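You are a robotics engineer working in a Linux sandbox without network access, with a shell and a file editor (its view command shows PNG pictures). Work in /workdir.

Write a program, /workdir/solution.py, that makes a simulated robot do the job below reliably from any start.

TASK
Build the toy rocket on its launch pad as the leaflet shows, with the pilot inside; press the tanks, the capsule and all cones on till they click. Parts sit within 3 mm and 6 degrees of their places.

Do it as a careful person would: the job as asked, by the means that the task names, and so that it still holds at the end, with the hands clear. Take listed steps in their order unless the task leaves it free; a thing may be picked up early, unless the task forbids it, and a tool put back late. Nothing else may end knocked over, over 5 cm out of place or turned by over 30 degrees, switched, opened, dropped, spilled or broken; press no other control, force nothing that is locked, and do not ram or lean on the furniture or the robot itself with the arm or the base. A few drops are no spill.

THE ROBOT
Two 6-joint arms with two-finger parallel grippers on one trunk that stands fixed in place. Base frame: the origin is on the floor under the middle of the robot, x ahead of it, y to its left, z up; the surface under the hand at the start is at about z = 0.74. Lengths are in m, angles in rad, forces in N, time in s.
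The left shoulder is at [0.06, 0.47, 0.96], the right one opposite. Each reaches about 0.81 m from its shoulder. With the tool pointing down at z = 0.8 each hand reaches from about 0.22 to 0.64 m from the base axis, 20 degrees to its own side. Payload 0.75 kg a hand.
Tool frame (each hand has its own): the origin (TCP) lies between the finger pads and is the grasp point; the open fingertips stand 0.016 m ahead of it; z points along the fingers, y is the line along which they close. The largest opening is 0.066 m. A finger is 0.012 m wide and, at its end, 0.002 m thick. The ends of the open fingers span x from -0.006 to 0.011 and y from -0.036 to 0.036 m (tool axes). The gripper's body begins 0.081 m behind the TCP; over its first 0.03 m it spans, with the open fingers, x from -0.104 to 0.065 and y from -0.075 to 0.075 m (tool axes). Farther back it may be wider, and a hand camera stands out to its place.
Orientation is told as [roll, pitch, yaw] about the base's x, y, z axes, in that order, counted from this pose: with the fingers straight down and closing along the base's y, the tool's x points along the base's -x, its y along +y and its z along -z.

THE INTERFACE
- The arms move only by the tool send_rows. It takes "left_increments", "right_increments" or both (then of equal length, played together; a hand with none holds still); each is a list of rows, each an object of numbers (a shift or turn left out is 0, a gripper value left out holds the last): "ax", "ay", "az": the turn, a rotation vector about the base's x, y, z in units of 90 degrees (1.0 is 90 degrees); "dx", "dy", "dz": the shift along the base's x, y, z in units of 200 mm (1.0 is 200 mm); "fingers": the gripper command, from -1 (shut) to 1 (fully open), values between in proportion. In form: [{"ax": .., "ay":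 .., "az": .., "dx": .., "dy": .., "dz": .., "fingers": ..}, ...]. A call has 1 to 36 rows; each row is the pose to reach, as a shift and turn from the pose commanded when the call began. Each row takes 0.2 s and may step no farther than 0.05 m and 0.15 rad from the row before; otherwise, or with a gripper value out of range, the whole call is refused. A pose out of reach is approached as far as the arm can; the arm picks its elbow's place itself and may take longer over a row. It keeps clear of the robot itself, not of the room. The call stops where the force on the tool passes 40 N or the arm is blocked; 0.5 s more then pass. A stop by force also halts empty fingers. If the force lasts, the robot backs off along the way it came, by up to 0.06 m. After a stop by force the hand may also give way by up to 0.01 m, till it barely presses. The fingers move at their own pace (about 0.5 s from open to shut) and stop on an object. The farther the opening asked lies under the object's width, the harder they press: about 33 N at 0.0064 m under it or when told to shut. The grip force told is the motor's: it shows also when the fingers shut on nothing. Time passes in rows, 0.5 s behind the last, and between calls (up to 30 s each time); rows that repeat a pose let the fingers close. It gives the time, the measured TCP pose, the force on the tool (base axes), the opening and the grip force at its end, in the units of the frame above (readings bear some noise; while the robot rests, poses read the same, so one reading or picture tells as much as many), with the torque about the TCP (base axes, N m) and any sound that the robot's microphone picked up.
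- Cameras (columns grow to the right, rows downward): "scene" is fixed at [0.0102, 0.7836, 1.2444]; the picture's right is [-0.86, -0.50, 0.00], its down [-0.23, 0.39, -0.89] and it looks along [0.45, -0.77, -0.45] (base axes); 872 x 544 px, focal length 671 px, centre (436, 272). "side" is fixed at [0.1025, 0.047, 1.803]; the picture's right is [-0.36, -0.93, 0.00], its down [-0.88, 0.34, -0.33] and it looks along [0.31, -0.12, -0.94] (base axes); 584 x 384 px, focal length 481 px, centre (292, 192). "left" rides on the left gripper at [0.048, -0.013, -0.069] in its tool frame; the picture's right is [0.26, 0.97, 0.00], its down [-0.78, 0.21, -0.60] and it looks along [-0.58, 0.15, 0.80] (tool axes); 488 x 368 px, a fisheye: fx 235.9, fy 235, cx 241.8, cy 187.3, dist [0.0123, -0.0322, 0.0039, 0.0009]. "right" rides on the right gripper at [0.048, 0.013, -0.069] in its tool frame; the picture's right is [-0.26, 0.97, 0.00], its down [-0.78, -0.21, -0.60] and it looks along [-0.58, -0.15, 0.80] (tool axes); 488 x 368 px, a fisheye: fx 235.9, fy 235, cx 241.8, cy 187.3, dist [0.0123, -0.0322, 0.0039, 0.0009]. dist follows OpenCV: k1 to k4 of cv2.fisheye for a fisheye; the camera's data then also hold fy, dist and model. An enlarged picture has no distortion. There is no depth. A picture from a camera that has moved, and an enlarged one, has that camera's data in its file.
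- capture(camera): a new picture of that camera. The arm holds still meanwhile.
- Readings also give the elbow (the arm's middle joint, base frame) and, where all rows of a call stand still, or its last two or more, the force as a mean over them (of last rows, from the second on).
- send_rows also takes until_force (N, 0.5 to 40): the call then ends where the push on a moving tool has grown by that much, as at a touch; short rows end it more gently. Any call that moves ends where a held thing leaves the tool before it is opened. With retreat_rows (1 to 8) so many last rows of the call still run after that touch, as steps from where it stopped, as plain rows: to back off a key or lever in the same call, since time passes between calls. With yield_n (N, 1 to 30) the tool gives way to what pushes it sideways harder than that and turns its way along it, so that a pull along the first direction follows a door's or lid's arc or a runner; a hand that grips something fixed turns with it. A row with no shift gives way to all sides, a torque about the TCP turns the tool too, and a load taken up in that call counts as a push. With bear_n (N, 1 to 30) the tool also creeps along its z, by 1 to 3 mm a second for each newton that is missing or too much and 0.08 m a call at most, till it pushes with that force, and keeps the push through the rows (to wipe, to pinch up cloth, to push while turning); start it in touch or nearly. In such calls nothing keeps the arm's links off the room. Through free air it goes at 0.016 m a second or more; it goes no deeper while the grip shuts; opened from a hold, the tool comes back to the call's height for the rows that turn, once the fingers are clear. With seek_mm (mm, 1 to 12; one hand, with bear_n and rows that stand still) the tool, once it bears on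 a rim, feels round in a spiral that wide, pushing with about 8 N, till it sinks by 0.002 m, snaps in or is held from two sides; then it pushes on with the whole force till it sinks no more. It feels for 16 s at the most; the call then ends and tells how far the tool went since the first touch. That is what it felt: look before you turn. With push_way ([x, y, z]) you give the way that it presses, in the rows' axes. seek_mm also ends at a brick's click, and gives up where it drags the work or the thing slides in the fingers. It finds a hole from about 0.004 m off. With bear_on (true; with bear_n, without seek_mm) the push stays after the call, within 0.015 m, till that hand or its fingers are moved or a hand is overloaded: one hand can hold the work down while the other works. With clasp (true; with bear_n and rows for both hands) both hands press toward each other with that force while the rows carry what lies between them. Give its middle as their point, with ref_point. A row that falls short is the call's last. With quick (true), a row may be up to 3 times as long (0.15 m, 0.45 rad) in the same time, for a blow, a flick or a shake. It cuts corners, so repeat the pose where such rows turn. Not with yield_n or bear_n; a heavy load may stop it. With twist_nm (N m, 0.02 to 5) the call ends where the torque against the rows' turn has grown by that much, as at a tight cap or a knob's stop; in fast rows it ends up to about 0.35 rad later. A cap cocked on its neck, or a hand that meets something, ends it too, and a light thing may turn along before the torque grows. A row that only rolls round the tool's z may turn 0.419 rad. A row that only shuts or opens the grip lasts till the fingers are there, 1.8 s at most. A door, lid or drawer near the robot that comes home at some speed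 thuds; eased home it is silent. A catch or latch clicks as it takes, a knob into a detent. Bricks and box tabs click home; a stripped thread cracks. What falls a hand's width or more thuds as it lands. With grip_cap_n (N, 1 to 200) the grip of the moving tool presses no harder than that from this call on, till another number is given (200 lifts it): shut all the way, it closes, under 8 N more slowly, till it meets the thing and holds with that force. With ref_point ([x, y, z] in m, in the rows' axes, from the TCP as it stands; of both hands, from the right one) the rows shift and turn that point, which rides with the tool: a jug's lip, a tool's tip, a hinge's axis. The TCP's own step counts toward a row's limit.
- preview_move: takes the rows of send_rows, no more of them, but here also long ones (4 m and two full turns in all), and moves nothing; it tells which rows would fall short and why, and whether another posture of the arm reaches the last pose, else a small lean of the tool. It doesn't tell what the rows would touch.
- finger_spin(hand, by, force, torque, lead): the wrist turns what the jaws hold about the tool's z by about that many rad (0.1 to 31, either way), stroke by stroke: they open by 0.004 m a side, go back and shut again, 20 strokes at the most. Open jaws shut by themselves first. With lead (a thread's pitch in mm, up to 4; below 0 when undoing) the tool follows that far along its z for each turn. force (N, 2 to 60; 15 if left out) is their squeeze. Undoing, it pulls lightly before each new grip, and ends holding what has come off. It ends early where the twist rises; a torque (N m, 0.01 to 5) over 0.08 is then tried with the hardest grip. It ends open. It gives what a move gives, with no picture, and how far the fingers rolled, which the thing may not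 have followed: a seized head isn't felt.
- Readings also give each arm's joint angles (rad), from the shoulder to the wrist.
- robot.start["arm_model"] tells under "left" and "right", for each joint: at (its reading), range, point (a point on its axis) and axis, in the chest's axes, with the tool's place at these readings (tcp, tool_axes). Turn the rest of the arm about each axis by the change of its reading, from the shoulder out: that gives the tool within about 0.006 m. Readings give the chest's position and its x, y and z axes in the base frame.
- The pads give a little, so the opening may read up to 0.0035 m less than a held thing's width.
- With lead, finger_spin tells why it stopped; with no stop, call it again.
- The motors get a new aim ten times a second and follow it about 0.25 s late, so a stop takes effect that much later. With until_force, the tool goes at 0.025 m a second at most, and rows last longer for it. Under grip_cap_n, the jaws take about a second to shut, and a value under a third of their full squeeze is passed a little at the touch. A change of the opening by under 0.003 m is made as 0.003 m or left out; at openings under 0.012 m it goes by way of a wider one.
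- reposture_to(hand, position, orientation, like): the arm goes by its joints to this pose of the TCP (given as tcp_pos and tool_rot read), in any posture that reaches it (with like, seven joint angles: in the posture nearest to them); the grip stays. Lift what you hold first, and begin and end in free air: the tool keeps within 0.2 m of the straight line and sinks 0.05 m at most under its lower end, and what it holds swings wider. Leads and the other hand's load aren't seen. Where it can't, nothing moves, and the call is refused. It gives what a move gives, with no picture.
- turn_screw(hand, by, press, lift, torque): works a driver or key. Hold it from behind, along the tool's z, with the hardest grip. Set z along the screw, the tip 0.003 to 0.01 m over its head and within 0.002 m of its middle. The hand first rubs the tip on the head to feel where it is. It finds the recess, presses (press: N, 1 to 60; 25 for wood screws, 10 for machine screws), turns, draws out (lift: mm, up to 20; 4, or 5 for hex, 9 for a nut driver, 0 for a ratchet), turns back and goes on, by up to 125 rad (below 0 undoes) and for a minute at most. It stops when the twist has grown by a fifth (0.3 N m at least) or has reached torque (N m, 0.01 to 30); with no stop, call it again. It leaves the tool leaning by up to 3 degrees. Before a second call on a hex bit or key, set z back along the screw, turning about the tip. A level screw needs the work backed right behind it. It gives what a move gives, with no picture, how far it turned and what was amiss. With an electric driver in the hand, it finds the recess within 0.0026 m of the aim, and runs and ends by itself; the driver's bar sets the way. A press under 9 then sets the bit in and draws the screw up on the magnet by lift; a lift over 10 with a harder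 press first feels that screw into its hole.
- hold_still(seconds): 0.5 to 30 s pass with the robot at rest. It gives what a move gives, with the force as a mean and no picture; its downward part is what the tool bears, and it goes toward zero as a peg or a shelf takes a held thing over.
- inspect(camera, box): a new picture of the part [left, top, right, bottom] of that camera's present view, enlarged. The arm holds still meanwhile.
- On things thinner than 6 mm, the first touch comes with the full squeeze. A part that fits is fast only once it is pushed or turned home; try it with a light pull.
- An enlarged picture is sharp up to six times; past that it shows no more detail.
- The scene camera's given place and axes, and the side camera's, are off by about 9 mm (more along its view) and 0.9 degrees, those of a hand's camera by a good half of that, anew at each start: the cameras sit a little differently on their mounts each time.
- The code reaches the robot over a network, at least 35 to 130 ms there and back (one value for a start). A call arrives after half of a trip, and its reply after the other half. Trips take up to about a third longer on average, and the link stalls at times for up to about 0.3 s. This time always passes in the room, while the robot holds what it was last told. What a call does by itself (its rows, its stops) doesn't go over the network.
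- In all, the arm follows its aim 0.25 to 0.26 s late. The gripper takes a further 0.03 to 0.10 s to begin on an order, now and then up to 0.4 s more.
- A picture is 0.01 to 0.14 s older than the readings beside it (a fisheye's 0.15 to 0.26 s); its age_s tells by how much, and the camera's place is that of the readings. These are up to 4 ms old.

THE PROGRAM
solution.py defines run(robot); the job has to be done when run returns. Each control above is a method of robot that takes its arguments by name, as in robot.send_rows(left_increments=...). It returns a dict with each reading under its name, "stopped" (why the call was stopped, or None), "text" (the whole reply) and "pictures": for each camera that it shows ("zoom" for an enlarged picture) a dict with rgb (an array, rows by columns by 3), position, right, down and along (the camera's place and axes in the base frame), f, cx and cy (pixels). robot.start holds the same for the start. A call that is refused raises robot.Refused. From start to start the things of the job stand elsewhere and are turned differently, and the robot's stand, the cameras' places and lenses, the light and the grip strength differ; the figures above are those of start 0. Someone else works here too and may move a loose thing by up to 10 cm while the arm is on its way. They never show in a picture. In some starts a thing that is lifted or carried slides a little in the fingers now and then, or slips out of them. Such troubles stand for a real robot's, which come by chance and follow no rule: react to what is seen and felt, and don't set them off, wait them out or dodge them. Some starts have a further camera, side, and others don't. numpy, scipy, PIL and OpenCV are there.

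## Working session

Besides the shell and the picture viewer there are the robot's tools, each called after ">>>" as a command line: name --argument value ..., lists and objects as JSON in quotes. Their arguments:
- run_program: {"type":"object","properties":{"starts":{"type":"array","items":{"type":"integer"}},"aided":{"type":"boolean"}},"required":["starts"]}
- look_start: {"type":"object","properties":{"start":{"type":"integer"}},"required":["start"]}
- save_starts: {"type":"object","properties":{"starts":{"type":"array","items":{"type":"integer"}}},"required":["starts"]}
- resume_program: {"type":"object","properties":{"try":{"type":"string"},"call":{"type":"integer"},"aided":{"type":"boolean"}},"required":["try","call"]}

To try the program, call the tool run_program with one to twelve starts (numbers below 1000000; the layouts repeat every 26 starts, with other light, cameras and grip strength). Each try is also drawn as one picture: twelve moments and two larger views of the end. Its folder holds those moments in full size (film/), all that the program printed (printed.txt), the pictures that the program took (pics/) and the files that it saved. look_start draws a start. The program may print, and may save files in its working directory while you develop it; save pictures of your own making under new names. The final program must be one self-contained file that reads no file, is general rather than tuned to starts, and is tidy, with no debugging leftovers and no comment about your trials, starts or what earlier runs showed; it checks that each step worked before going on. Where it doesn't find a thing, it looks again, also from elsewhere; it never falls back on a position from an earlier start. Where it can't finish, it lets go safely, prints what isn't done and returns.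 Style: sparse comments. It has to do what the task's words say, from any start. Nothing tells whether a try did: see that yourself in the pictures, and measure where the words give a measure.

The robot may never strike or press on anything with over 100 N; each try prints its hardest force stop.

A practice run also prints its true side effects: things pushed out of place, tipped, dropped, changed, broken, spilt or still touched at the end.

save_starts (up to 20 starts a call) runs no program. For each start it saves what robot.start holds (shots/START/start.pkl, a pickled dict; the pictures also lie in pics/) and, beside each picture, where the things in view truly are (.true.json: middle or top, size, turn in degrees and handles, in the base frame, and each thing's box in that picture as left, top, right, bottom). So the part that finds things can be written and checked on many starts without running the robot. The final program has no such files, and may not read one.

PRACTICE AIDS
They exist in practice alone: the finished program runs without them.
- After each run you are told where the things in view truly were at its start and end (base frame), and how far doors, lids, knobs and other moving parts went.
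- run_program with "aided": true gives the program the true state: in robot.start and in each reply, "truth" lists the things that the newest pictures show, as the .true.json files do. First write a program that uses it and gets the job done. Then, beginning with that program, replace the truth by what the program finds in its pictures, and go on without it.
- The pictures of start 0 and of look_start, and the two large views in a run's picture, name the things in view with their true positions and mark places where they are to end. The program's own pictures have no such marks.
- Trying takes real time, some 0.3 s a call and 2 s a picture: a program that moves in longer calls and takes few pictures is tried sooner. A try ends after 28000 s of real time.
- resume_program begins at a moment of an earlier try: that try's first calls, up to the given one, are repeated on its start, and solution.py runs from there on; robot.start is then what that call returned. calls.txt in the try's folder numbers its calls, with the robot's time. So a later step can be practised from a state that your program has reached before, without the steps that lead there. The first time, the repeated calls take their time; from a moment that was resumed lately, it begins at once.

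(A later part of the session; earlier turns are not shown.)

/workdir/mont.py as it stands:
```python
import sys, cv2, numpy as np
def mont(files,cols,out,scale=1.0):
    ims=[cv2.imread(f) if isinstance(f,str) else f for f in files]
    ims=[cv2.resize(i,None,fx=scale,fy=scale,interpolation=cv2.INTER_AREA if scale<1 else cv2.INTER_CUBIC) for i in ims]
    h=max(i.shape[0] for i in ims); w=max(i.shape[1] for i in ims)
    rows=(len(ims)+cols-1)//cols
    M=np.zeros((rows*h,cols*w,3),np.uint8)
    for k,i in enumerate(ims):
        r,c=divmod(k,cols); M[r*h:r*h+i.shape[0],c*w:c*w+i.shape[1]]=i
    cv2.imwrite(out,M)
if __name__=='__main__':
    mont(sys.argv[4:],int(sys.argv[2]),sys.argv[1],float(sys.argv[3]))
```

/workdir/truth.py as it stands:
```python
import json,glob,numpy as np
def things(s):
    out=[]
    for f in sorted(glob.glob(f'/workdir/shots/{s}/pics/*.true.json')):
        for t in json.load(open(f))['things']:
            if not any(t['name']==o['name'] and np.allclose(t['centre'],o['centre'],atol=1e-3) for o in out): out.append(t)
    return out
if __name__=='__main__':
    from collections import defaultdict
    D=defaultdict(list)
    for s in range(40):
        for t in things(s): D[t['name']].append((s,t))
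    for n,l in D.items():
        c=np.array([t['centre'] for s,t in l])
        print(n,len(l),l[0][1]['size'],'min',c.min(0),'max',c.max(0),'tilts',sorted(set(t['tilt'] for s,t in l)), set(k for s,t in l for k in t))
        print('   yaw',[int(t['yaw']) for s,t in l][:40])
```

View /workdir/v/a.png

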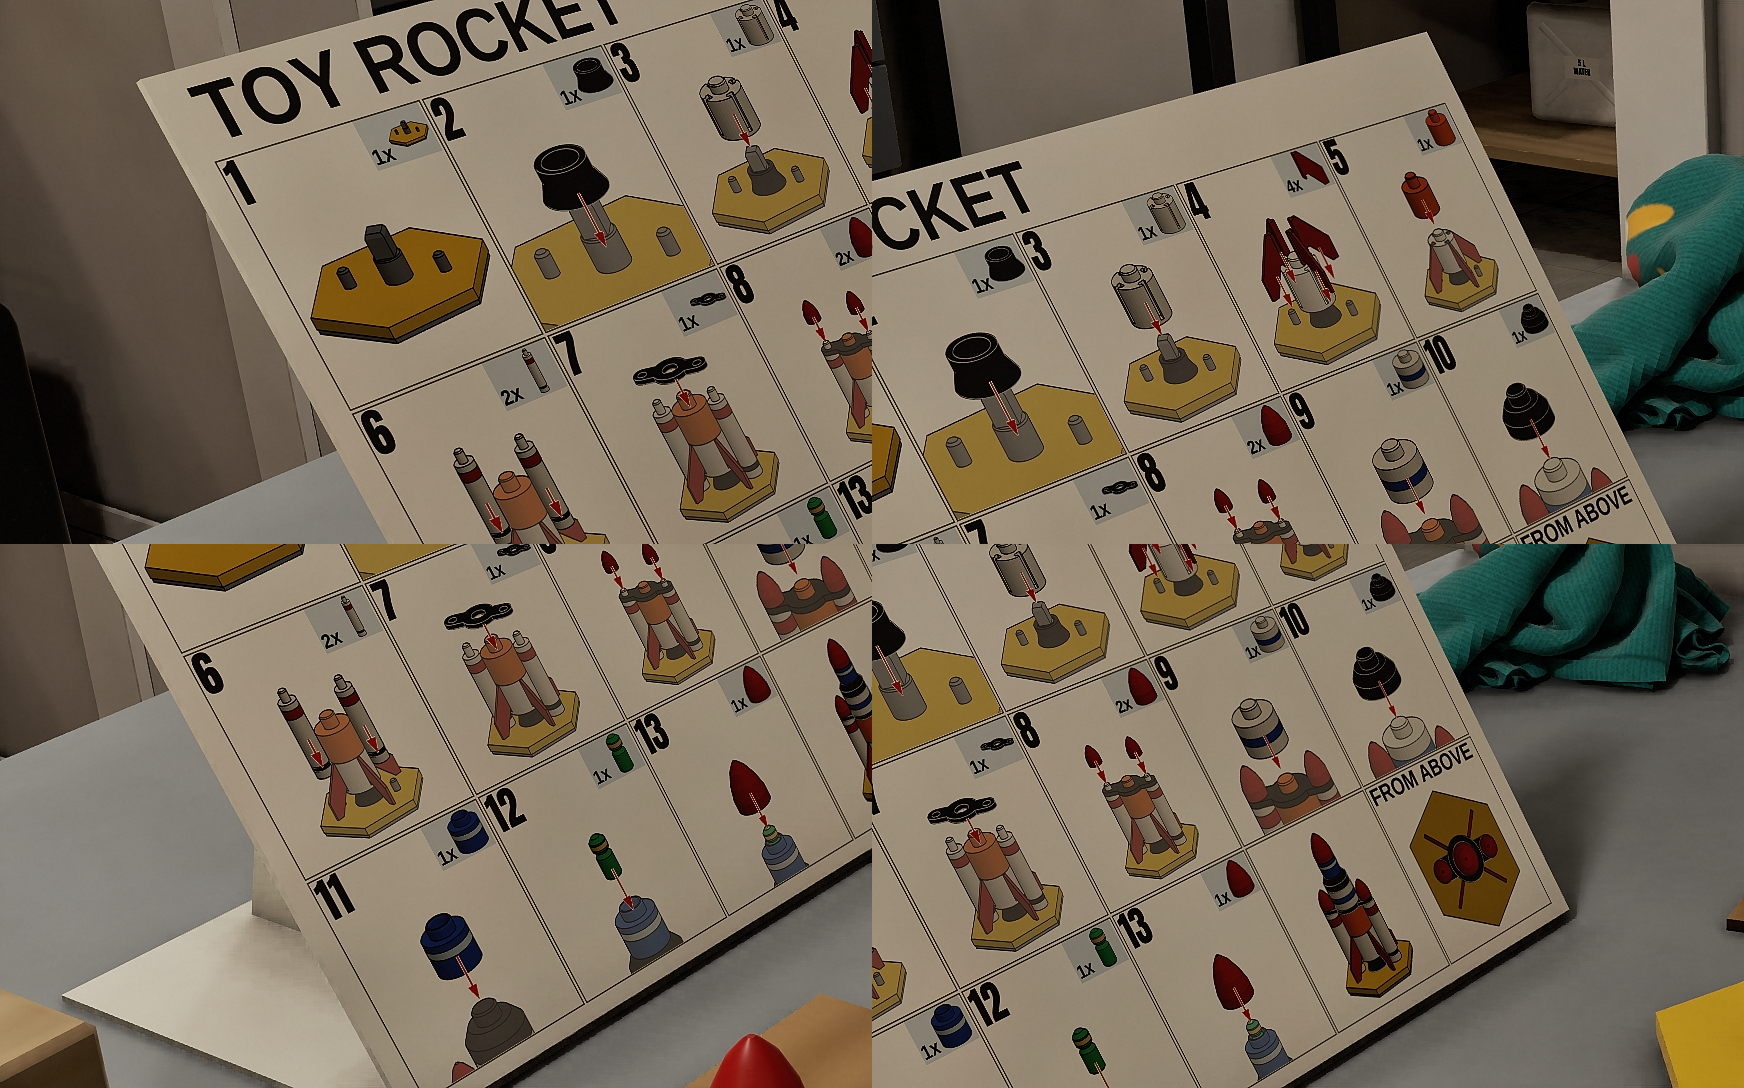

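View /workdir/v/b.png

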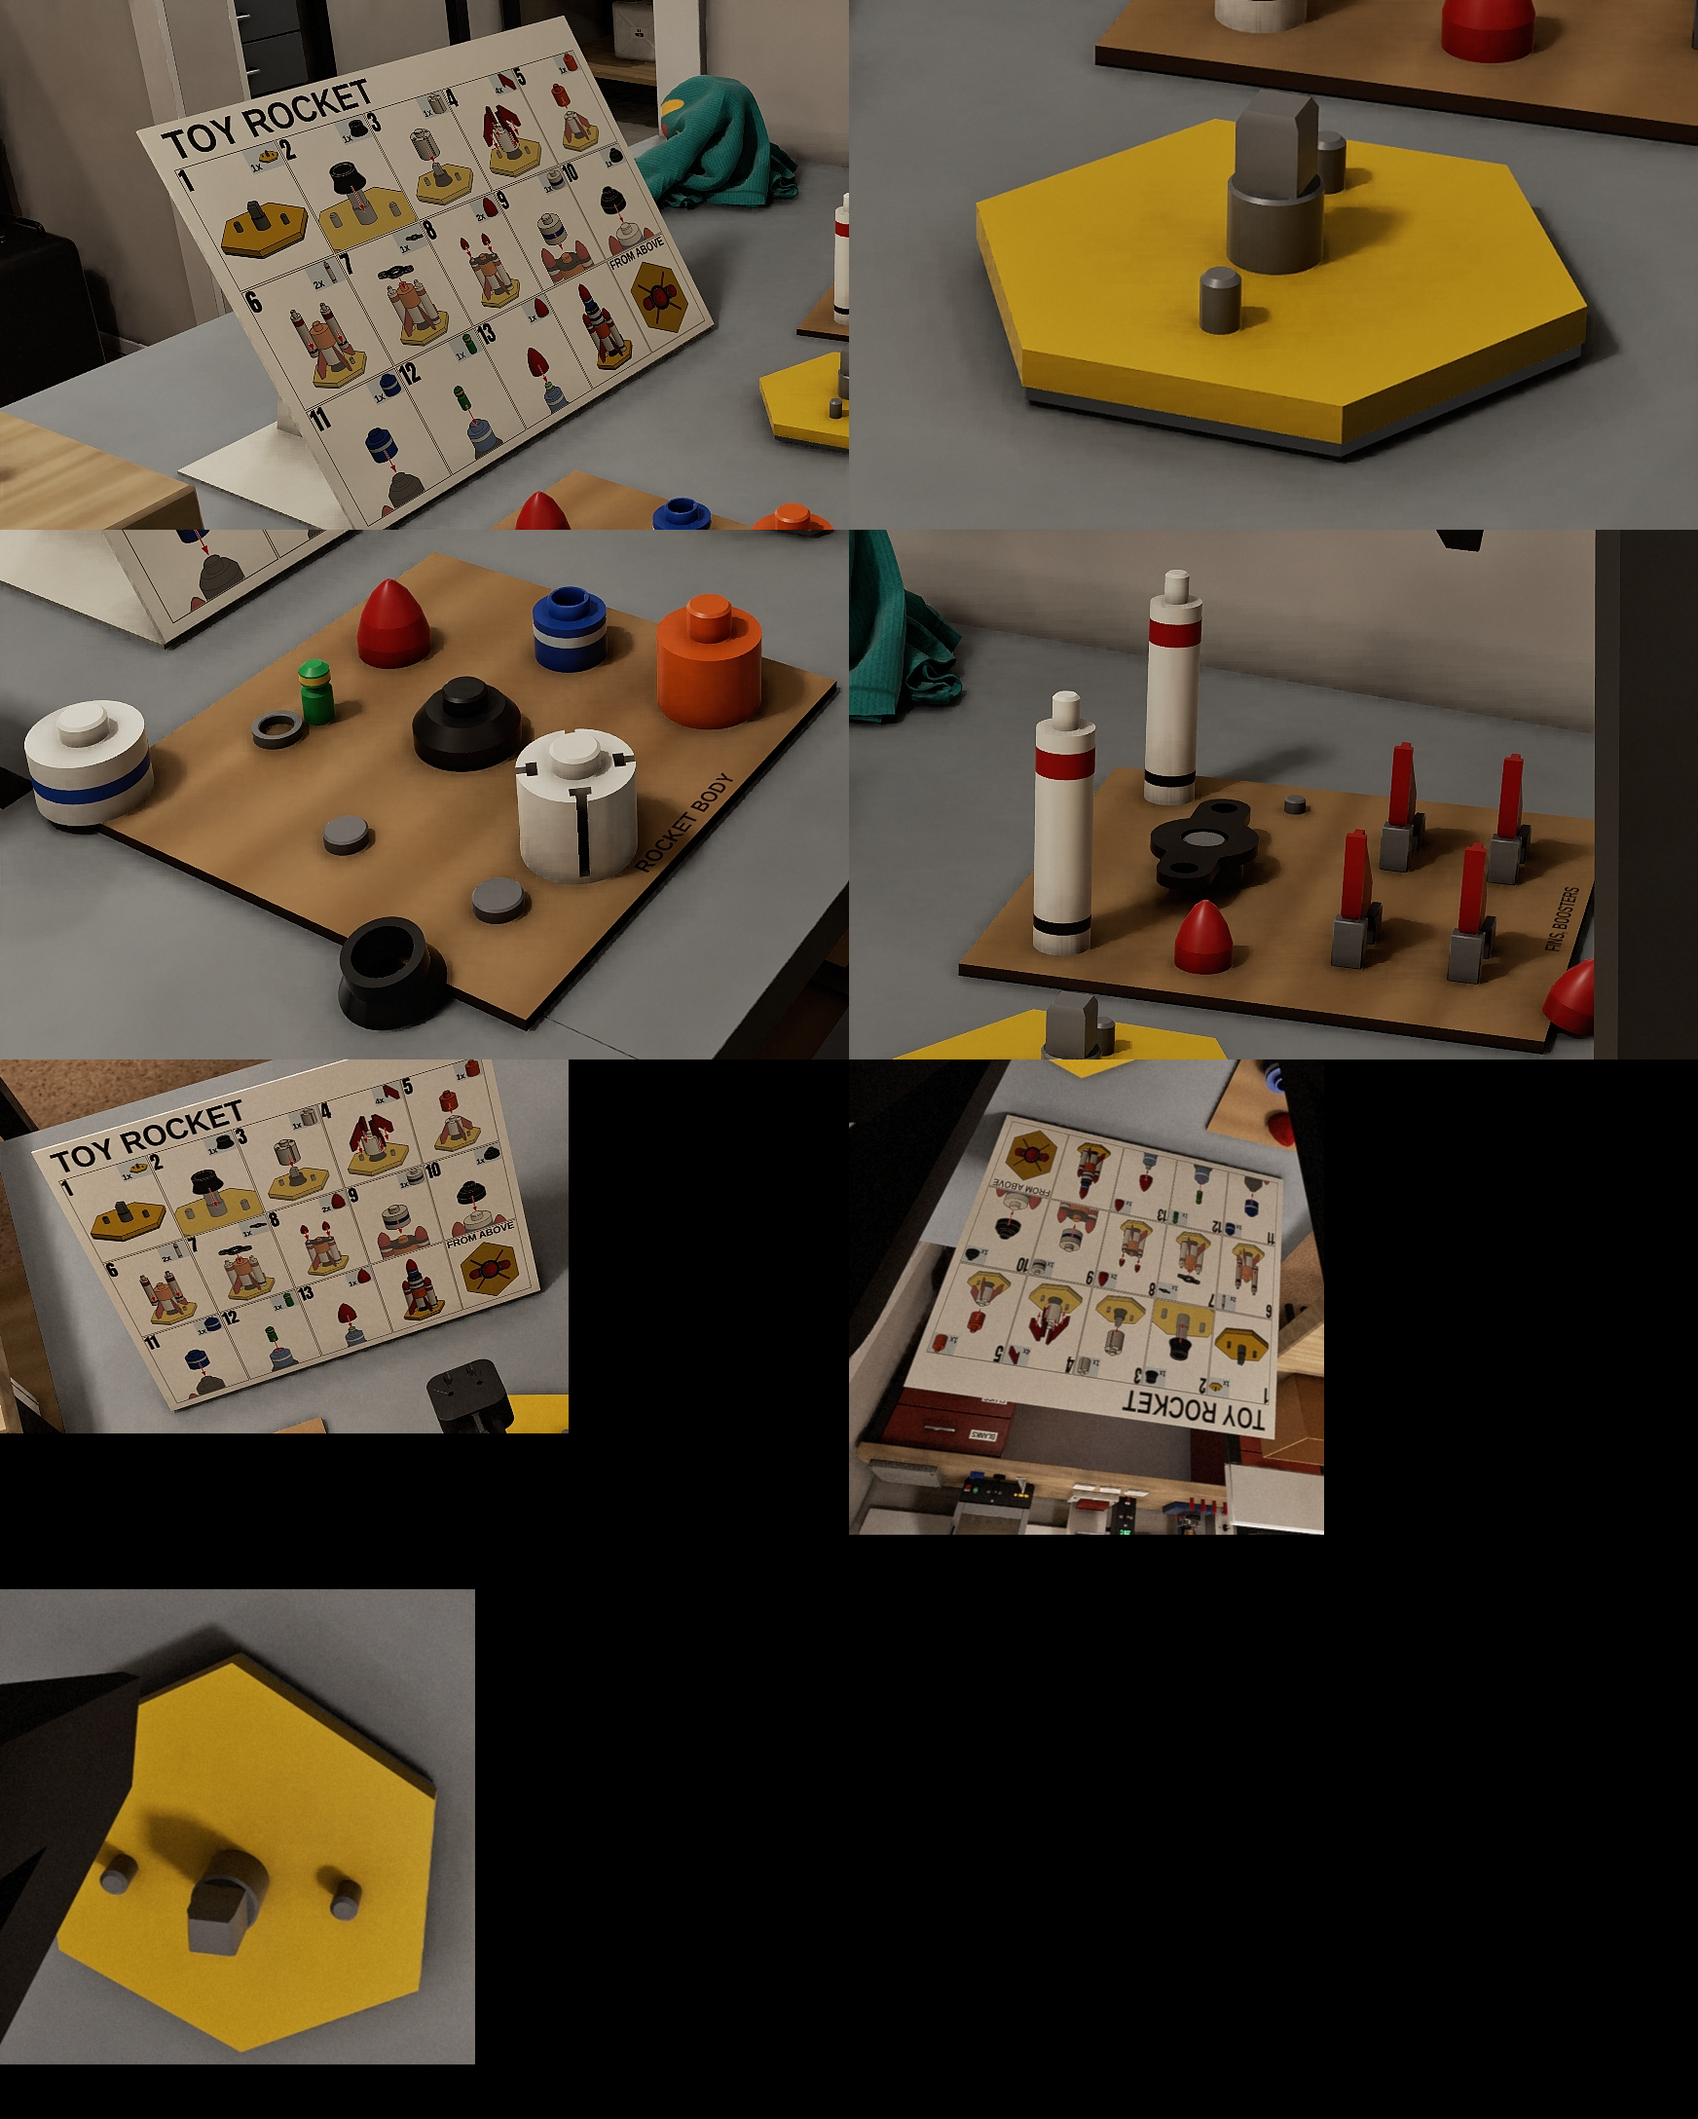

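```bash
cd /workdir; cat > solution.py <<'E'
import cv2, numpy as np, os, sys, time, pickle
from scipy.spatial.transform import Rotation as Rot
def run(robot):
    print(os.getcwd(), os.listdir('.'), os.path.exists('/workdir/mont.py'), os.cpu_count(), sys.version)
    log=[]
    def go(d,rv=(0,0,0),n=None,hold=0,f=None,side='left',show=True):
        d=np.array(d,float); rv=np.array(rv,float)
        n=n or max(1,int(np.ceil(max(np.linalg.norm(d)/0.03,np.linalg.norm(rv)/0.12))))
        rows=[]
        for i in list(range(1,n+1))+[n]*hold:
            a=d*i/n/0.2; b=rv*i/n/(np.pi/2)
            rows.append(dict(dx=a[0],dy=a[1],dz=a[2],ax=b[0],ay=b[1],az=b[2]))
        t=time.time()
        r=robot.send_rows(**{side+'_increments':rows})
        log.append((d,rv,{k:v for k,v in r.items() if k!='pictures'}))
        print((d*1000).round(1),r['clock'],r[side+'_tcp_pos'],r[side+'_tool_rot'],r[side+'_joint angles'],r[side+'_ft_force'],r['stopped'],list(r['pictures']),round(time.time()-t,2))
        return r
    r=go((0.14,0,-0.12)); print(r['text'])
    r=go((0,0,0),hold=3); print(r['text'])
    for ax in range(3):
        for s in [1]*7+[-1]*10:
            d=np.zeros(3); d[ax]=s*0.001; go(d)
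        d=np.zeros(3); d[ax]=0.003; go(d)
    t=time.time(); r=robot.capture(camera='left'); print(r['text'],time.time()-t, list(r))
    t=time.time(); r=robot.inspect(camera='left',box=[150,100,300,250]); print(r['text'],time.time()-t, list(r))
    t=time.time(); r=robot.hold_still(seconds=2); print(r['text'],time.time()-t, list(r))
    print(robot.preview_move(left_increments=[dict(dx=2.0)]))
    pickle.dump(log,open('log.pkl','wb'))
E
```

```text
(no output)
```

>>> run_program --starts '[0]'

```text
start 0: the program ran to its end; ended at 53 s after 60 calls; force stops 0; side effects: none; picture: runs/004_start0/film.png
truly, at the start (base frame, m): launch pad middle [0.454, -0.064, 0.768], turned -80.0 degrees; engine bell middle [0.379, 0.411, 0.754], turned 82.0 degrees; tail section middle [0.361, 0.303, 0.773], turned -5.0 degrees; rocket fin middle [0.37, -0.288, 0.777], turned -78.0 degrees; rocket fin middle [0.395, -0.405, 0.777], turned -78.0 degrees; rocket fin middle [0.421, -0.277, 0.777], turned -78.0 degrees; rocket fin middle [0.446, -0.394, 0.777], turned -78.0 degrees; side booster middle [0.538, -0.212, 0.805], turned -78.0 degrees; side booster middle [0.58, -0.408, 0.805], turned -78.0 degrees; booster yoke middle [0.518, -0.319, 0.763], turned -78.0 degrees; toy pilot middle [0.526, 0.288, 0.762], turned -69.0 degrees; fuel tank middle [0.368, 0.177, 0.774], turned -90.0 degrees; booster cone middle [0.473, -0.226, 0.761], turned -78.0 degrees; booster cone middle [0.309, -0.259, 0.758], turned -41.0 degrees; oxygen tank middle [0.577, 0.384, 0.767], turned -15.0 degrees; adapter cone middle [0.452, 0.265, 0.761], turned -90.0 degrees
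truly, at the end (base frame, m): launch pad middle [0.454, -0.064, 0.768], turned -80.0 degrees; engine bell middle [0.379, 0.411, 0.754], turned 82.0 degrees; tail section middle [0.361, 0.303, 0.773], turned -5.0 degrees; rocket fin middle [0.37, -0.288, 0.777], turned -78.0 degrees; rocket fin middle [0.395, -0.405, 0.777], turned -78.0 degrees; rocket fin middle [0.421, -0.277, 0.777], turned -78.0 degrees; rocket fin middle [0.446, -0.394, 0.777], turned -78.0 degrees; side booster middle [0.538, -0.212, 0.805], turned -78.0 degrees; side booster middle [0.58, -0.408, 0.805], turned -78.0 degrees; booster yoke middle [0.518, -0.319, 0.763], turned -78.0 degrees; toy pilot middle [0.526, 0.288, 0.762], turned -69.0 degrees; fuel tank middle [0.368, 0.177, 0.774], turned -90.0 degrees; booster cone middle [0.473, -0.226, 0.761], turned -78.0 degrees; booster cone middle [0.309, -0.259, 0.758], turned -41.0 degrees; oxygen tank middle [0.577, 0.384, 0.767], turned -15.0 degrees; adapter cone middle [0.452, 0.265, 0.761], turned -90.0 degrees
0.93] [0.9, -0.5, -0.9] None [] 0.45
[ 0.  0. -1.] 46.2 [0.3999, 0.0098, 0.9372] [0.021, 0.019, -0.004] [0.934, 1.005, 0.0, 0.342, 0.003, 1.822, 0.93] [0.1, -0.8, 0.2] None [] 0.44
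[ 0.  0. -1.] 47.1 [0.3991, 0.0114, 0.933] [0.026, 0.023, -0.003] [0.934, 0.981, 0.0, 0.403, 0.003, 1.791, 0.93] [-2.9, 5.5, -2.3] None [] 0.44
[ 0.  0. -1.] 47.9 [0.3992, 0.0108, 0.934] [0.023, 0.021, -0.003] [0.934, 0.981, 0.0, 0.4, 0.003, 1.791, 0.93] [-4.4, 6.5, -2.6] None [] 0.59
[ 0.  0. -1.] 48.8 [0.3999, 0.0102, 0.9351] [0.021, 0.019, -0.003] [0.934, 0.988, 0.0, 0.382, 0.003, 1.799, 0.93] [-4.2, 5.5, -2.7] None [] 0.45
[0. 0. 3.] 49.6 [0.4, 0.0097, 0.9362] [0.019, 0.018, -0.004] [0.934, 0.998, 0.0, 0.358, 0.003, 1.81, 0.93] [-0.6, 3.0, -0.8] None [] 0.44
taken 0.6383388042449951 ['stopped', 'text', 'taken', 'pictures']
2.96 times; it has an f, cx and cy of its own 0.4204387664794922 ['stopped', 'text', '2.96 times; it has an f, cx and cy of its own', 'pictures']
clock: 52.5
left_tcp_pos: [0.4, 0.0096, 0.9364]
left_tool_rot: [0.019, 0.018, -0.004]
left_ft_force: [-1.0, 1.7, -1.3]
left_mean force: [-1.23, 1.56, -1.02]
left_wrist_torque: [-0.02, -0.07, 0.03]
left_width: 0.066
left_grasp_force: 0.1
left_joint angles: [0.934, 0.998, 0.0, 0.358, 0.003, 1.812, 0.93]
left_elbow: [0.2289, 0.241, 1.072]
right_tcp_pos: [0.4696, -0.3704, 1.0121]
right_tool_rot: [-0.009, 0.014, 0.003]
right_ft_force: [-0.3, 0.6, 0.1]
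right_mean force: [0.44, 0.08, 0.06]
right_wrist_torque: [-0.04, 0.0, -0.02]
right_width: 0.066
right_grasp_force: 0.1
right_joint angles: [0.241, 0.229, 0.0, 1.431, -0.005, 1.497, 0.236]
right_elbow: [0.182, -0.4402, 1.2389]
chest position: [0.0001, -0.0001, 0.96]
chest axes: [[1.0, 0.0, 0.0], [0.0, 1.0, 0.0], [0.0, 0.0, 1.0]] 1.3026454448699951 ['stopped', 'text', 'clock', 'left_tcp_pos', 'left_tool_rot', 'left_ft_force', 'left_mean force', 'left_wrist_torque', 'left_width', 'left_grasp_force', 'left_joint angles', 'left_elbow', 'right_tcp_pos', 'right_tool_rot', 'right_ft_force', 'right_mean force', 'right_wrist_torque', 'right_width', 'right_grasp_force', 'right_joint angles', 'right_elbow', 'chest position', 'chest axes', 'pictures']
{'stopped': None, 'text': 'left hand would fall short: row 1 (row 1: the arm is stretched; short by 0.396 m and 0.0 rad; no clear posture reaches the last pose from here)', 'left hand would fall short': 'row 1 (row 1: the arm is stretched; short by 0.396 m and 0.0 rad; no clear posture reaches the last pose from here)', 'pictures': {}}
```

```bash
cd /workdir; d=$(ls -d runs/* | tail -1); ls $d; cat $d/printed.txt
```

```text
calls.txt
film
film.png
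log.pkl
pics
printed.txt
solution.py
/workdir/runs/004_start0 ['.link', 'solution.py', 'printed.txt', 'pics'] True 2 3.13.15 (main, Aug  5 2026, 12:25:43) [GCC 15.3.0]
[ 140.    0. -120.] 1.8 [0.3972, 0.0093, 0.9376] [0.031, 0.023, -0.001] [0.939, 1.031, 0.0, 0.29, 0.0, 1.861, 0.935] [-1.5, 1.0, 0.0] None [] 1.07
clock: 1.8
left_tcp_pos: [0.3972, 0.0093, 0.9376]
left_tool_rot: [0.031, 0.023, -0.001]
left_ft_force: [-1.5, 1.0, 0.0]
left_wrist_torque: [0.04, 0.08, 0.08]
left_width: 0.066
left_grasp_force: 0.1
left_joint angles: [0.939, 1.031, 0.0, 0.29, 0.0, 1.861, 0.935]
left_elbow: [0.2301, 0.238, 1.0629]
left hand out of reach, approached as far as the arm can: row 6 (row 6: the arm is stretched; short by 0.01 m and 0.0 rad)
right_tcp_pos: [0.4703, -0.3703, 1.0121]
right_tool_rot: [-0.007, 0.016, 0.003]
right_ft_force: [3.9, 0.6, 1.8]
right_wrist_torque: [-0.01, 0.11, 0.02]
right_width: 0.066
right_grasp_force: 0.0
right_joint angles: [0.241, 0.232, 0.0, 1.428, -0.003, 1.499, 0.236]
right_elbow: [0.1829, -0.4399, 1.2377]
left joints allow a turn about the tool's z of: [3.84, -2.094]
chest position: [0.0001, -0.0001, 0.96]
chest axes: [[1.0, 0.0, 0.0], [0.0, 1.0, 0.0], [0.0, 0.0, 1.0]]
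[0. 0. 0.] 3.3 [0.3982, 0.0079, 0.9304] [0.033, 0.025, -0.001] [0.939, 1.047, 0.0, 0.283, 0.0, 1.854, 0.935] [5.6, -6.4, -1.0] None [] 0.75
clock: 3.3
left_tcp_pos: [0.3982, 0.0079, 0.9304]
left_tool_rot: [0.033, 0.025, -0.001]
left_ft_force: [5.6, -6.4, -1.0]
left_mean force: [4.61, -6.44, -1.28]
left_wrist_torque: [0.05, 0.08, 0.05]
left_width: 0.066
left_grasp_force: 0.1
left_joint angles: [0.939, 1.047, 0.0, 0.283, 0.0, 1.854, 0.935]
left_elbow: [0.231, 0.2362, 1.058]
right_tcp_pos: [0.4702, -0.3703, 1.012]
right_tool_rot: [-0.007, 0.016, 0.003]
right_ft_force: [3.9, 0.6, 0.5]
right_mean force: [3.73, 0.74, 1.63]
right_wrist_torque: [-0.01, 0.11, 0.01]
right_width: 0.066
right_grasp_force: 0.1
right_joint angles: [0.241, 0.232, 0.0, 1.428, -0.003, 1.499, 0.236]
right_elbow: [0.1829, -0.4399, 1.2377]
left joints allow a turn about the tool's z of: [3.84, -2.094]
chest position: [0.0001, -0.0001, 0.96]
chest axes: [[1.0, 0.0, 0.0], [0.0, 1.0, 0.0], [0.0, 0.0, 1.0]]
[1. 0. 0.] 4.1 [0.3982, 0.0079, 0.9305] [0.033, 0.025, -0.003] [0.939, 1.047, 0.0, 0.283, 0.0, 1.854, 0.934] [3.4, -4.9, -2.0] None [] 0.46
[1. 0. 0.] 4.9 [0.398, 0.0086, 0.9326] [0.033, 0.024, -0.005] [0.939, 1.044, 0.0, 0.281, 0.0, 1.857, 0.934] [-1.1, 1.1, -2.3] None [] 0.47
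[1. 0. 0.] 6.0 [0.3995, 0.0074, 0.9438] [0.012, 0.009, -0.005] [0.937, 1.031, 0.0, 0.267, 0.0, 1.859, 0.932] [-4.4, 5.0, 0.9] None [] 0.56
[1. 0. 0.] 6.8 [0.3997, 0.0086, 0.9395] [0.023, 0.016, -0.005] [0.935, 1.049, 0.0, 0.248, 0.0, 1.873, 0.93] [-2.1, 4.8, 0.8] None [] 0.64
[1. 0. 0.] 7.7 [0.4006, 0.0098, 0.9398] [0.023, 0.017, -0.005] [0.934, 1.054, 0.0, 0.236, 0.0, 1.881, 0.929] [-2.2, 3.0, 0.7] None [] 0.45
[1. 0. 0.] 8.5 [0.4027, 0.0093, 0.9419] [0.014, 0.012, -0.004] [0.93, 1.058, 0.0, 0.222, 0.002, 1.881, 0.927] [-2.3, 2.4, 1.5] None [] 0.46
[1. 0. 0.] 9.3 [0.403, 0.0096, 0.9424] [0.014, 0.012, -0.004] [0.93, 1.058, 0.0, 0.22, 0.002, 1.883, 0.927] [-1.9, 1.8, 0.6] None [] 0.68
[-1.  0.  0.] 10.2 [0.4025, 0.0099, 0.9288] [0.033, 0.026, -0.003] [0.93, 1.089, 0.0, 0.206, 0.002, 1.89, 0.927] [0.8, -1.6, -4.0] None [] 0.47
[-1.  0.  0.] 11.2 [0.4025, 0.0102, 0.9262] [0.036, 0.03, -0.004] [0.93, 1.086, 0.0, 0.222, 0.003, 1.881, 0.927] [2.4, -2.6, -3.8] None [] 0.58
[-1.  0.  0.] 12.1 [0.4032, 0.0093, 0.9308] [0.026, 0.021, -0.003] [0.93, 1.07, 0.0, 0.236, 0.003, 1.869, 0.927] [2.5, -3.1, -2.0] None [] 0.64
[-1.  0.  0.] 13.1 [0.4022, 0.0104, 0.9267] [0.037, 0.03, -0.004] [0.93, 1.073, 0.0, 0.244, 0.003, 1.873, 0.927] [2.8, -3.2, -2.5] None [] 0.59
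[-1.  0.  0.] 13.9 [0.4026, 0.0097, 0.9296] [0.03, 0.025, -0.004] [0.93, 1.063, 0.0, 0.255, 0.003, 1.864, 0.927] [3.4, -5.3, -1.6] None [] 0.47
[-1.  0.  0.] 14.8 [0.4017, 0.011, 0.9321] [0.025, 0.021, -0.003] [0.93, 1.002, 0.0, 0.368, 0.003, 1.805, 0.927] [2.2, -3.8, -0.4] None [] 0.47
[-1.  0.  0.] 15.7 [0.4005, 0.0125, 0.9306] [0.03, 0.024, -0.002] [0.93, 0.99, 0.0, 0.396, 0.003, 1.796, 0.927] [-0.4, 0.6, -2.7] None [] 0.47
[-1.  0.  0.] 16.7 [0.4007, 0.0118, 0.9333] [0.023, 0.02, -0.004] [0.93, 0.976, 0.0, 0.414, 0.003, 1.782, 0.929] [6.6, -7.6, 1.1] None [] 0.58
[-1.  0.  0.] 17.5 [0.399, 0.0123, 0.9308] [0.03, 0.024, -0.003] [0.932, 0.976, 0.0, 0.422, 0.003, 1.782, 0.929] [1.5, -2.1, -0.9] None [] 0.64
[-1.  0.  0.] 18.4 [0.399, 0.0123, 0.931] [0.03, 0.024, -0.003] [0.932, 0.976, 0.0, 0.422, 0.003, 1.782, 0.929] [2.3, -1.8, -1.0] None [] 0.48
[3. 0. 0.] 19.2 [0.3998, 0.0109, 0.9332] [0.025, 0.021, -0.003] [0.932, 0.988, 0.0, 0.391, 0.003, 1.796, 0.929] [2.4, -3.7, -1.5] None [] 0.49
[0. 1. 0.] 20.0 [0.3996, 0.0112, 0.9332] [0.025, 0.021, -0.003] [0.932, 0.979, 0.0, 0.407, 0.003, 1.789, 0.929] [3.9, -6.5, 0.8] None [] 0.49
[0. 1. 0.] 20.9 [0.3995, 0.0113, 0.9332] [0.025, 0.021, -0.003] [0.932, 0.977, 0.0, 0.41, 0.003, 1.787, 0.929] [5.7, -7.7, 1.2] None [] 0.45
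[0. 1. 0.] 21.8 [0.3984, 0.0127, 0.9306] [0.03, 0.024, -0.004] [0.932, 0.969, 0.0, 0.438, 0.003, 1.775, 0.929] [5.6, -8.3, -0.4] None [] 0.49
[0. 1. 0.] 22.6 [0.3984, 0.0128, 0.9306] [0.028, 0.024, -0.004] [0.932, 0.963, 0.0, 0.449, 0.003, 1.768, 0.929] [10.3, -13.8, 1.0] None [] 0.61
[0. 1. 0.] 23.5 [0.3984, 0.0129, 0.9297] [0.028, 0.024, -0.004] [0.932, 0.96, 0.0, 0.457, 0.003, 1.763, 0.929] [9.9, -13.6, 0.6] None [] 0.44
[0. 1. 0.] 24.3 [0.3977, 0.0138, 0.929] [0.03, 0.026, -0.003] [0.932, 0.948, 0.0, 0.483, 0.003, 1.751, 0.929] [9.8, -15.1, 1.2] None [] 0.44
[0. 1. 0.] 25.1 [0.3972, 0.0147, 0.9296] [0.03, 0.024, -0.003] [0.932, 0.935, 0.0, 0.504, 0.003, 1.74, 0.929] [10.3, -14.5, 1.3] None [] 0.45
[ 0. -1.  0.] 26.0 [0.3972, 0.0148, 0.9297] [0.028, 0.024, -0.003] [0.932, 0.935, 0.0, 0.506, 0.003, 1.74, 0.929] [10.6, -13.9, 1.4] None [] 0.45
[ 0. -1.  0.] 26.8 [0.3974, 0.0146, 0.93] [0.03, 0.024, -0.003] [0.932, 0.939, 0.0, 0.496, 0.003, 1.745, 0.929] [0.6, -2.1, -2.1] None [] 0.45
[ 0. -1.  0.] 27.7 [0.3977, 0.0143, 0.9325] [0.028, 0.024, -0.003] [0.932, 0.948, 0.0, 0.473, 0.003, 1.759, 0.929] [-4.0, 3.2, -3.3] None [] 0.58
[ 0. -1.  0.] 28.5 [0.3983, 0.0137, 0.9334] [0.027, 0.023, -0.003] [0.932, 0.949, 0.0, 0.466, 0.003, 1.763, 0.929] [-3.7, 5.3, -3.1] None [] 0.44
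[ 0. -1.  0.] 29.4 [0.3993, 0.0121, 0.9383] [0.017, 0.017, -0.004] [0.932, 0.962, 0.0, 0.424, 0.003, 1.78, 0.929] [-4.3, 5.7, -1.6] None [] 0.44
[ 0. -1.  0.] 30.2 [0.3999, 0.0115, 0.9395] [0.019, 0.017, -0.003] [0.932, 0.977, 0.0, 0.389, 0.003, 1.801, 0.929] [-6.2, 8.3, -1.6] None [] 0.43
[ 0. -1.  0.] 31.0 [0.4004, 0.0108, 0.9407] [0.015, 0.014, -0.004] [0.932, 0.983, 0.0, 0.374, 0.003, 1.806, 0.929] [-4.7, 6.2, -1.2] None [] 0.43
[ 0. -1.  0.] 31.9 [0.4005, 0.0105, 0.9405] [0.015, 0.016, -0.004] [0.932, 0.995, 0.0, 0.353, 0.003, 1.819, 0.929] [-6.2, 7.7, -2.0] None [] 0.43
[ 0. -1.  0.] 32.7 [0.4019, 0.008, 0.9446] [0.005, 0.007, -0.003] [0.932, 1.025, 0.0, 0.279, 0.003, 1.848, 0.93] [-1.4, 3.4, 0.8] None [] 0.58
[ 0. -1.  0.] 33.5 [0.4018, 0.008, 0.9443] [0.007, 0.009, -0.003] [0.934, 1.025, 0.0, 0.279, 0.003, 1.848, 0.93] [-1.1, 2.4, 2.2] None [] 0.43
[0. 3. 0.] 34.4 [0.401, 0.009, 0.9384] [0.014, 0.014, -0.004] [0.934, 1.002, 0.0, 0.344, 0.003, 1.815, 0.93] [3.6, -5.5, 0.3] None [] 0.43
[0. 0. 1.] 35.2 [0.4, 0.0103, 0.9346] [0.024, 0.022, -0.003] [0.934, 1.004, 0.0, 0.353, 0.003, 1.817, 0.93] [-0.8, 2.7, -2.0] None [] 0.43
[0. 0. 1.] 36.0 [0.4001, 0.0099, 0.9354] [0.024, 0.021, -0.004] [0.934, 1.016, 0.0, 0.326, 0.003, 1.831, 0.93] [-0.5, 0.6, -0.8] None [] 0.43
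[0. 0. 1.] 37.0 [0.3998, 0.0101, 0.9365] [0.024, 0.021, -0.004] [0.934, 1.011, 0.0, 0.333, 0.003, 1.829, 0.93] [2.4, -4.6, -0.1] None [] 0.47
[0. 0. 1.] 37.8 [0.3999, 0.0101, 0.9411] [0.019, 0.017, -0.004] [0.934, 1.026, 0.0, 0.288, 0.003, 1.855, 0.93] [-1.7, 2.6, -1.2] None [] 0.62
[0. 0. 1.] 38.7 [0.3998, 0.0102, 0.9412] [0.021, 0.019, -0.004] [0.934, 1.026, 0.0, 0.288, 0.003, 1.855, 0.93] [1.0, -1.6, -0.1] None [] 0.42
[0. 0. 1.] 39.5 [0.3996, 0.0105, 0.9406] [0.023, 0.019, -0.003] [0.934, 1.023, 0.0, 0.295, 0.003, 1.854, 0.93] [3.7, -4.8, -0.1] None [] 0.44
[0. 0. 1.] 40.4 [0.3997, 0.0105, 0.9477] [0.016, 0.014, -0.004] [0.934, 1.021, 0.0, 0.274, 0.003, 1.868, 0.93] [-2.1, 3.1, 0.1] None [] 0.43
[ 0.  0. -1.] 41.2 [0.3999, 0.0101, 0.943] [0.019, 0.018, -0.004] [0.934, 1.025, 0.0, 0.283, 0.003, 1.861, 0.93] [2.3, -3.4, 0.3] None [] 0.42
[ 0.  0. -1.] 42.0 [0.399, 0.0114, 0.9368] [0.03, 0.026, -0.004] [0.934, 1.012, 0.0, 0.332, 0.003, 1.838, 0.93] [2.9, -4.9, 0.5] None [] 0.43
[ 0.  0. -1.] 42.9 [0.3992, 0.011, 0.9369] [0.028, 0.024, -0.004] [0.934, 1.009, 0.0, 0.337, 0.003, 1.833, 0.93] [1.8, -2.2, -0.6] None [] 0.58
[ 0.  0. -1.] 43.7 [0.3994, 0.0108, 0.937] [0.026, 0.022, -0.003] [0.934, 1.011, 0.0, 0.332, 0.003, 1.834, 0.93] [2.4, -2.2, -1.4] None [] 0.43
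[ 0.  0. -1.] 44.5 [0.3996, 0.0106, 0.9371] [0.024, 0.023, -0.003] [0.934, 1.011, 0.0, 0.333, 0.003, 1.833, 0.93] [2.0, -1.8, -0.3] None [] 0.44
[ 0.  0. -1.] 45.4 [0.3997, 0.0104, 0.9371] [0.023, 0.021, -0.003] [0.934, 1.002, 0.0, 0.351, 0.003, 1.82, 0.93] [0.9, -0.5, -0.9] None [] 0.45
[ 0.  0. -1.] 46.2 [0.3999, 0.0098, 0.9372] [0.021, 0.019, -0.004] [0.934, 1.005, 0.0, 0.342, 0.003, 1.822, 0.93] [0.1, -0.8, 0.2] None [] 0.44
[ 0.  0. -1.] 47.1 [0.3991, 0.0114, 0.933] [0.026, 0.023, -0.003] [0.934, 0.981, 0.0, 0.403, 0.003, 1.791, 0.93] [-2.9, 5.5, -2.3] None [] 0.44
[ 0.  0. -1.] 47.9 [0.3992, 0.0108, 0.934] [0.023, 0.021, -0.003] [0.934, 0.981, 0.0, 0.4, 0.003, 1.791, 0.93] [-4.4, 6.5, -2.6] None [] 0.59
[ 0.  0. -1.] 48.8 [0.3999, 0.0102, 0.9351] [0.021, 0.019, -0.003] [0.934, 0.988, 0.0, 0.382, 0.003, 1.799, 0.93] [-4.2, 5.5, -2.7] None [] 0.45
[0. 0. 3.] 49.6 [0.4, 0.0097, 0.9362] [0.019, 0.018, -0.004] [0.934, 0.998, 0.0, 0.358, 0.003, 1.81, 0.93] [-0.6, 3.0, -0.8] None [] 0.44
taken 0.6383388042449951 ['stopped', 'text', 'taken', 'pictures']
2.96 times; it has an f, cx and cy of its own 0.4204387664794922 ['stopped', 'text', '2.96 times; it has an f, cx and cy of its own', 'pictures']
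clock: 52.5
left_tcp_pos: [0.4, 0.0096, 0.9364]
left_tool_rot: [0.019, 0.018, -0.004]
left_ft_force: [-1.0, 1.7, -1.3]
left_mean force: [-1.23, 1.56, -1.02]
left_wrist_torque: [-0.02, -0.07, 0.03]
left_width: 0.066
left_grasp_force: 0.1
left_joint angles: [0.934, 0.998, 0.0, 0.358, 0.003, 1.812, 0.93]
left_elbow: [0.2289, 0.241, 1.072]
right_tcp_pos: [0.4696, -0.3704, 1.0121]
right_tool_rot: [-0.009, 0.014, 0.003]
right_ft_force: [-0.3, 0.6, 0.1]
right_mean force: [0.44, 0.08, 0.06]
right_wrist_torque: [-0.04, 0.0, -0.02]
right_width: 0.066
right_grasp_force: 0.1
right_joint angles: [0.241, 0.229, 0.0, 1.431, -0.005, 1.497, 0.236]
right_elbow: [0.182, -0.4402, 1.2389]
chest position: [0.0001, -0.0001, 0.96]
chest axes: [[1.0, 0.0, 0.0], [0.0, 1.0, 0.0], [0.0, 0.0, 1.0]] 1.3026454448699951 ['stopped', 'text', 'clock', 'left_tcp_pos', 'left_tool_rot', 'left_ft_force', 'left_mean force', 'left_wrist_torque', 'left_width', 'left_grasp_force', 'left_joint angles', 'left_elbow', 'right_tcp_pos', 'right_tool_rot', 'right_ft_force', 'right_mean force', 'right_wrist_torque', 'right_width', 'right_grasp_force', 'right_joint angles', 'right_elbow', 'chest position', 'chest axes', 'pictures']
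{'stopped': None, 'text': 'left hand would fall short: row 1 (row 1: the arm is stretched; short by 0.396 m and 0.0 rad; no clear posture reaches the last pose from here)', 'left hand would fall short': 'row 1 (row 1: the arm is stretched; short by 0.396 m and 0.0 rad; no clear posture reaches the last pose from here)', 'pictures': {}}
```

```bash
cd /workdir; cat > t_reach.py <<'E'
import pickle,numpy as np,os
from truth import things
np.set_printoptions(precision=3,suppress=True,linewidth=200)
for s in range(26):
    st=pickle.load(open(f'shots/{s}/start.pkl','rb'))
    m=st['arm_model']; ch=np.array(st['chest position'])
    L=np.array(m['left']['point'][1])+ch; R=np.array(m['right']['point'][1])+ch
    T=things(s)
    d=lambda t,S: np.linalg.norm(np.array(t['centre'][:2])-S[:2])
    pad=[t for t in T if t['name']=='launch pad'][0]
    o=f"{s:2d} z{L[2]:.3f} y{L[1]:.2f} pad {pad['centre'][:2]} {pad['yaw']:5.0f} L{d(pad,L):.2f} R{d(pad,R):.2f} | "
    for n,S in [('engine bell',L),('tail section',L),('fuel tank',L),('oxygen tank',L),('adapter cone',L),('toy pilot',L),('rocket fin',R),('side booster',R),('booster yoke',R),('booster cone',R)]:
        o+=n.split()[-1][:4]+' '+','.join(f"{d(t,S)*100:.0f}"+('*' if t['tilt'] else '') for t in T if t['name']==n)+' '
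    print(o, 'side' in st['pictures'])
m=st['arm_model']['left']; P=np.array(m['point']); print(np.linalg.norm(np.diff(np.vstack([P,m['tcp']]),axis=0),axis=1))
E
python3 t_reach.py
```

```text
 0 z0.960 y0.47 pad [0.454, -0.064]   -80 L0.66 R0.57 | bell 32* sect 34 tank 42 tank 52 cone 44 pilo 50 fin 36,34,41,39 boos 54,52 yoke 48 cone 48,33*  True
 1 z0.960 y0.47 pad [0.605, 0.034]   -82 L0.70 R0.74 | bell 60 sect 44 tank 49 tank 48 cone 51 pilo 51 fin 50,43,54,48 boos 67,58 yoke 58 cone 61,41  True
 2 z0.960 y0.47 pad [0.54, -0.008]   -70 L0.68 R0.67 | bell 38* sect 46 tank 50 tank 48 cone 55 pilo 60 fin 45,41,50,46 boos 63,59 yoke 56 cone 35*,49*  True
 3 z0.960 y0.47 pad [0.394, -0.096]   -73 L0.66 R0.50 | bell 28* sect 36 tank 43 tank 47 cone 42 pilo 53 fin 33,25,36,29 boos 48,40 yoke 40 cone 43,31  True
 4 z0.960 y0.47 pad [0.478, 0.012]   -79 L0.62 R0.64 | bell 32 sect 35 tank 40 tank 44 cone 43 pilo 53 fin 38,33,42,38 boos 55,49 yoke 47 cone 30*,38  True
 5 z0.960 y0.47 pad [0.619, 0.086]  -101 L0.68 R0.79 | bell 57* sect 42 tank 45 tank 40* cone 50 pilo 58 fin 52,45,56,50 boos 69,61 yoke 60 cone 38,49*  True
 6 z0.960 y0.47 pad [0.556, 0.002]  -111 L0.68 R0.68 | bell 55 sect 37 tank 46 tank 41* cone 48 pilo 55 fin 41,36,46,42 boos 59,54 yoke 51 cone 53,44  True
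 7 z0.960 y0.47 pad [0.526, 0.017]   -96 L0.65 R0.67 | bell 36* sect 46 tank 51 tank 55 cone 54 pilo 63 fin 50,41,53,45 boos 65,54 yoke 56 cone 60,44  True
 8 z0.960 y0.47 pad [0.524, 0.008]   -94 L0.65 R0.67 | bell 41 sect 43 tank 46 tank 56 cone 51 pilo 60 fin 50,44,54,49 boos 67,60 yoke 59 cone 42*,40  True
 9 z0.960 y0.47 pad [0.545, -0.036]  -103 L0.70 R0.65 | bell 55* sect 44 tank 51 tank 35* cone 51 pilo 58 fin 43,39,48,45 boos 61,57 yoke 54 cone 55,49  True
10 z0.960 y0.47 pad [0.578, -0.041]   -75 L0.73 R0.67 | bell 39 sect 46 tank 50 tank 62 cone 53 pilo 60 fin 47,41,51,45 boos 64,56 yoke 55 cone 40*,39*  True
11 z0.960 y0.47 pad [0.369, -0.041]  -108 L0.60 R0.53 | bell 48 sect 36 tank 43 tank 38* cone 43 pilo 47 fin 30,24,34,29 boos 47,42 yoke 39 cone 21,29  True
12 z0.960 y0.47 pad [0.581, -0.002]   -69 L0.70 R0.70 | bell 41 sect 44 tank 47 tank 60 cone 52 pilo 57 fin 50,44,55,49 boos 68,61 yoke 59 cone 38,39*  True
13 z0.960 y0.47 pad [0.46, -0.025]   -82 L0.64 R0.60 | bell 32* sect 38 tank 42 tank 45 cone 59 pilo 49 fin 41,34,45,38 boos 57,49 yoke 48 cone 32,26*  True
14 z0.960 y0.47 pad [0.575, -0.039]   -77 L0.72 R0.67 | bell 63* sect 45 tank 50 tank 47 cone 54 pilo 67 fin 49,42,53,46 boos 65,57 yoke 57 cone 39,40*  True
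15 z0.960 y0.47 pad [0.463, -0.09]   -88 L0.69 R0.55 | bell 29 sect 39 tank 46 tank 46 cone 49 pilo 60 fin 37,32,42,37 boos 55,49 yoke 47 cone 36,27  True
16 z0.960 y0.47 pad [0.534, -0.004]   -97 L0.67 R0.66 | bell 32* sect 42 tank 47 tank 55 cone 50 pilo 59 fin 43,38,47,43 boos 60,54 yoke 53 cone 54,40*  True
17 z0.960 y0.47 pad [0.483, -0.036]   -88 L0.66 R0.61 | bell 28* sect 37 tank 42 tank 45 cone 44 pilo 47 fin 37,32,41,37 boos 54,49 yoke 46 cone 27*,35*  True
18 z0.960 y0.47 pad [0.54, 0.047]   -57 L0.64 R0.71 | bell 37 sect 43 tank 47 tank 45 cone 50 pilo 58 fin 52,43,55,47 boos 67,56 yoke 57 cone 62,42  True
19 z0.960 y0.47 pad [0.574, -0.033]   -90 L0.72 R0.67 | bell 33 sect 41 tank 45 tank 49* cone 48 pilo 57 fin 41,36,46,42 boos 59,53 yoke 51 cone 34,59*  True
20 z0.960 y0.47 pad [0.506, -0.044]  -126 L0.68 R0.62 | bell 43 sect 41 tank 45 tank 59 cone 49 pilo 45 fin 40,37,45,43 boos 59,55 yoke 52 cone 36*,46  True
21 z0.960 y0.47 pad [0.446, -0.074]   -98 L0.67 R0.55 | bell 31* sect 38 tank 47 tank 52 cone 46 pilo 56 fin 37,32,41,37 boos 54,48 yoke 47 cone 35,28  True
22 z0.960 y0.47 pad [0.545, -0.049]  -111 L0.71 R0.64 | bell 55* sect 44 tank 50 tank 64* cone 53 pilo 60 fin 45,41,50,46 boos 63,58 yoke 56 cone 57,38  True
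23 z0.960 y0.47 pad [0.581, 0.101]  -101 L0.64 R0.77 | bell 48 sect 41 tank 43 tank 59 cone 53 pilo 58 fin 53,46,57,51 boos 70,61 yoke 61 cone 47,55  True
24 z0.960 y0.47 pad [0.61, -0.05]  -112 L0.76 R0.69 | bell 40 sect 45 tank 49 tank 51 cone 53 pilo 63 fin 47,43,52,48 boos 65,60 yoke 58 cone 45*,39  True
25 z0.960 y0.47 pad [0.573, 0.097]   -53 L0.63 R0.76 | bell 40 sect 43 tank 44 tank 55* cone 51 pilo 57 fin 54,47,58,52 boos 71,62 yoke 62 cone 59*,44  True
[0.048 0.    0.306 0.2   0.1   0.105 0.095]
```

```bash
cd /workdir; cat > t_top.py <<'E'
import pickle,numpy as np,cv2
from mont import mont
ims=[]
for s in [5,24,23,3,18,11]:
    st=pickle.load(open(f'shots/{s}/start.pkl','rb'))
    p=st['pictures']['side']
    xs=np.arange(0.95,0.1,-0.0016); ys=np.arange(0.65,-0.65,-0.0016)
    X,Y=np.meshgrid(xs,ys,indexing='ij')
    P=np.stack([X,Y,np.full_like(X,0.742)],-1)-p['position']
    u=p['f']*(P@p['right'])/(P@p['along'])+p['cx']; v=p['f']*(P@p['down'])/(P@p['along'])+p['cy']
    im=cv2.remap(p['rgb'][...,::-1].copy(),u.astype('f4'),v.astype('f4'),cv2.INTER_LINEAR)
    for sy,c in ((0.47,(255,0,0)),(-0.47,(0,0,255))):
        for r in (0.6,0.7):
            cv2.circle(im,(int((0.65-sy)/0.0016),int((0.95-0.06)/0.0016)),int(r/0.0016),c,1)
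    cv2.putText(im,str(s),(10,30),0,1,(0,255,0),2)
    ims.append(im)
mont(ims,2,'v/a.png')
E
python3 t_top.py
```

```text
(no output)
```

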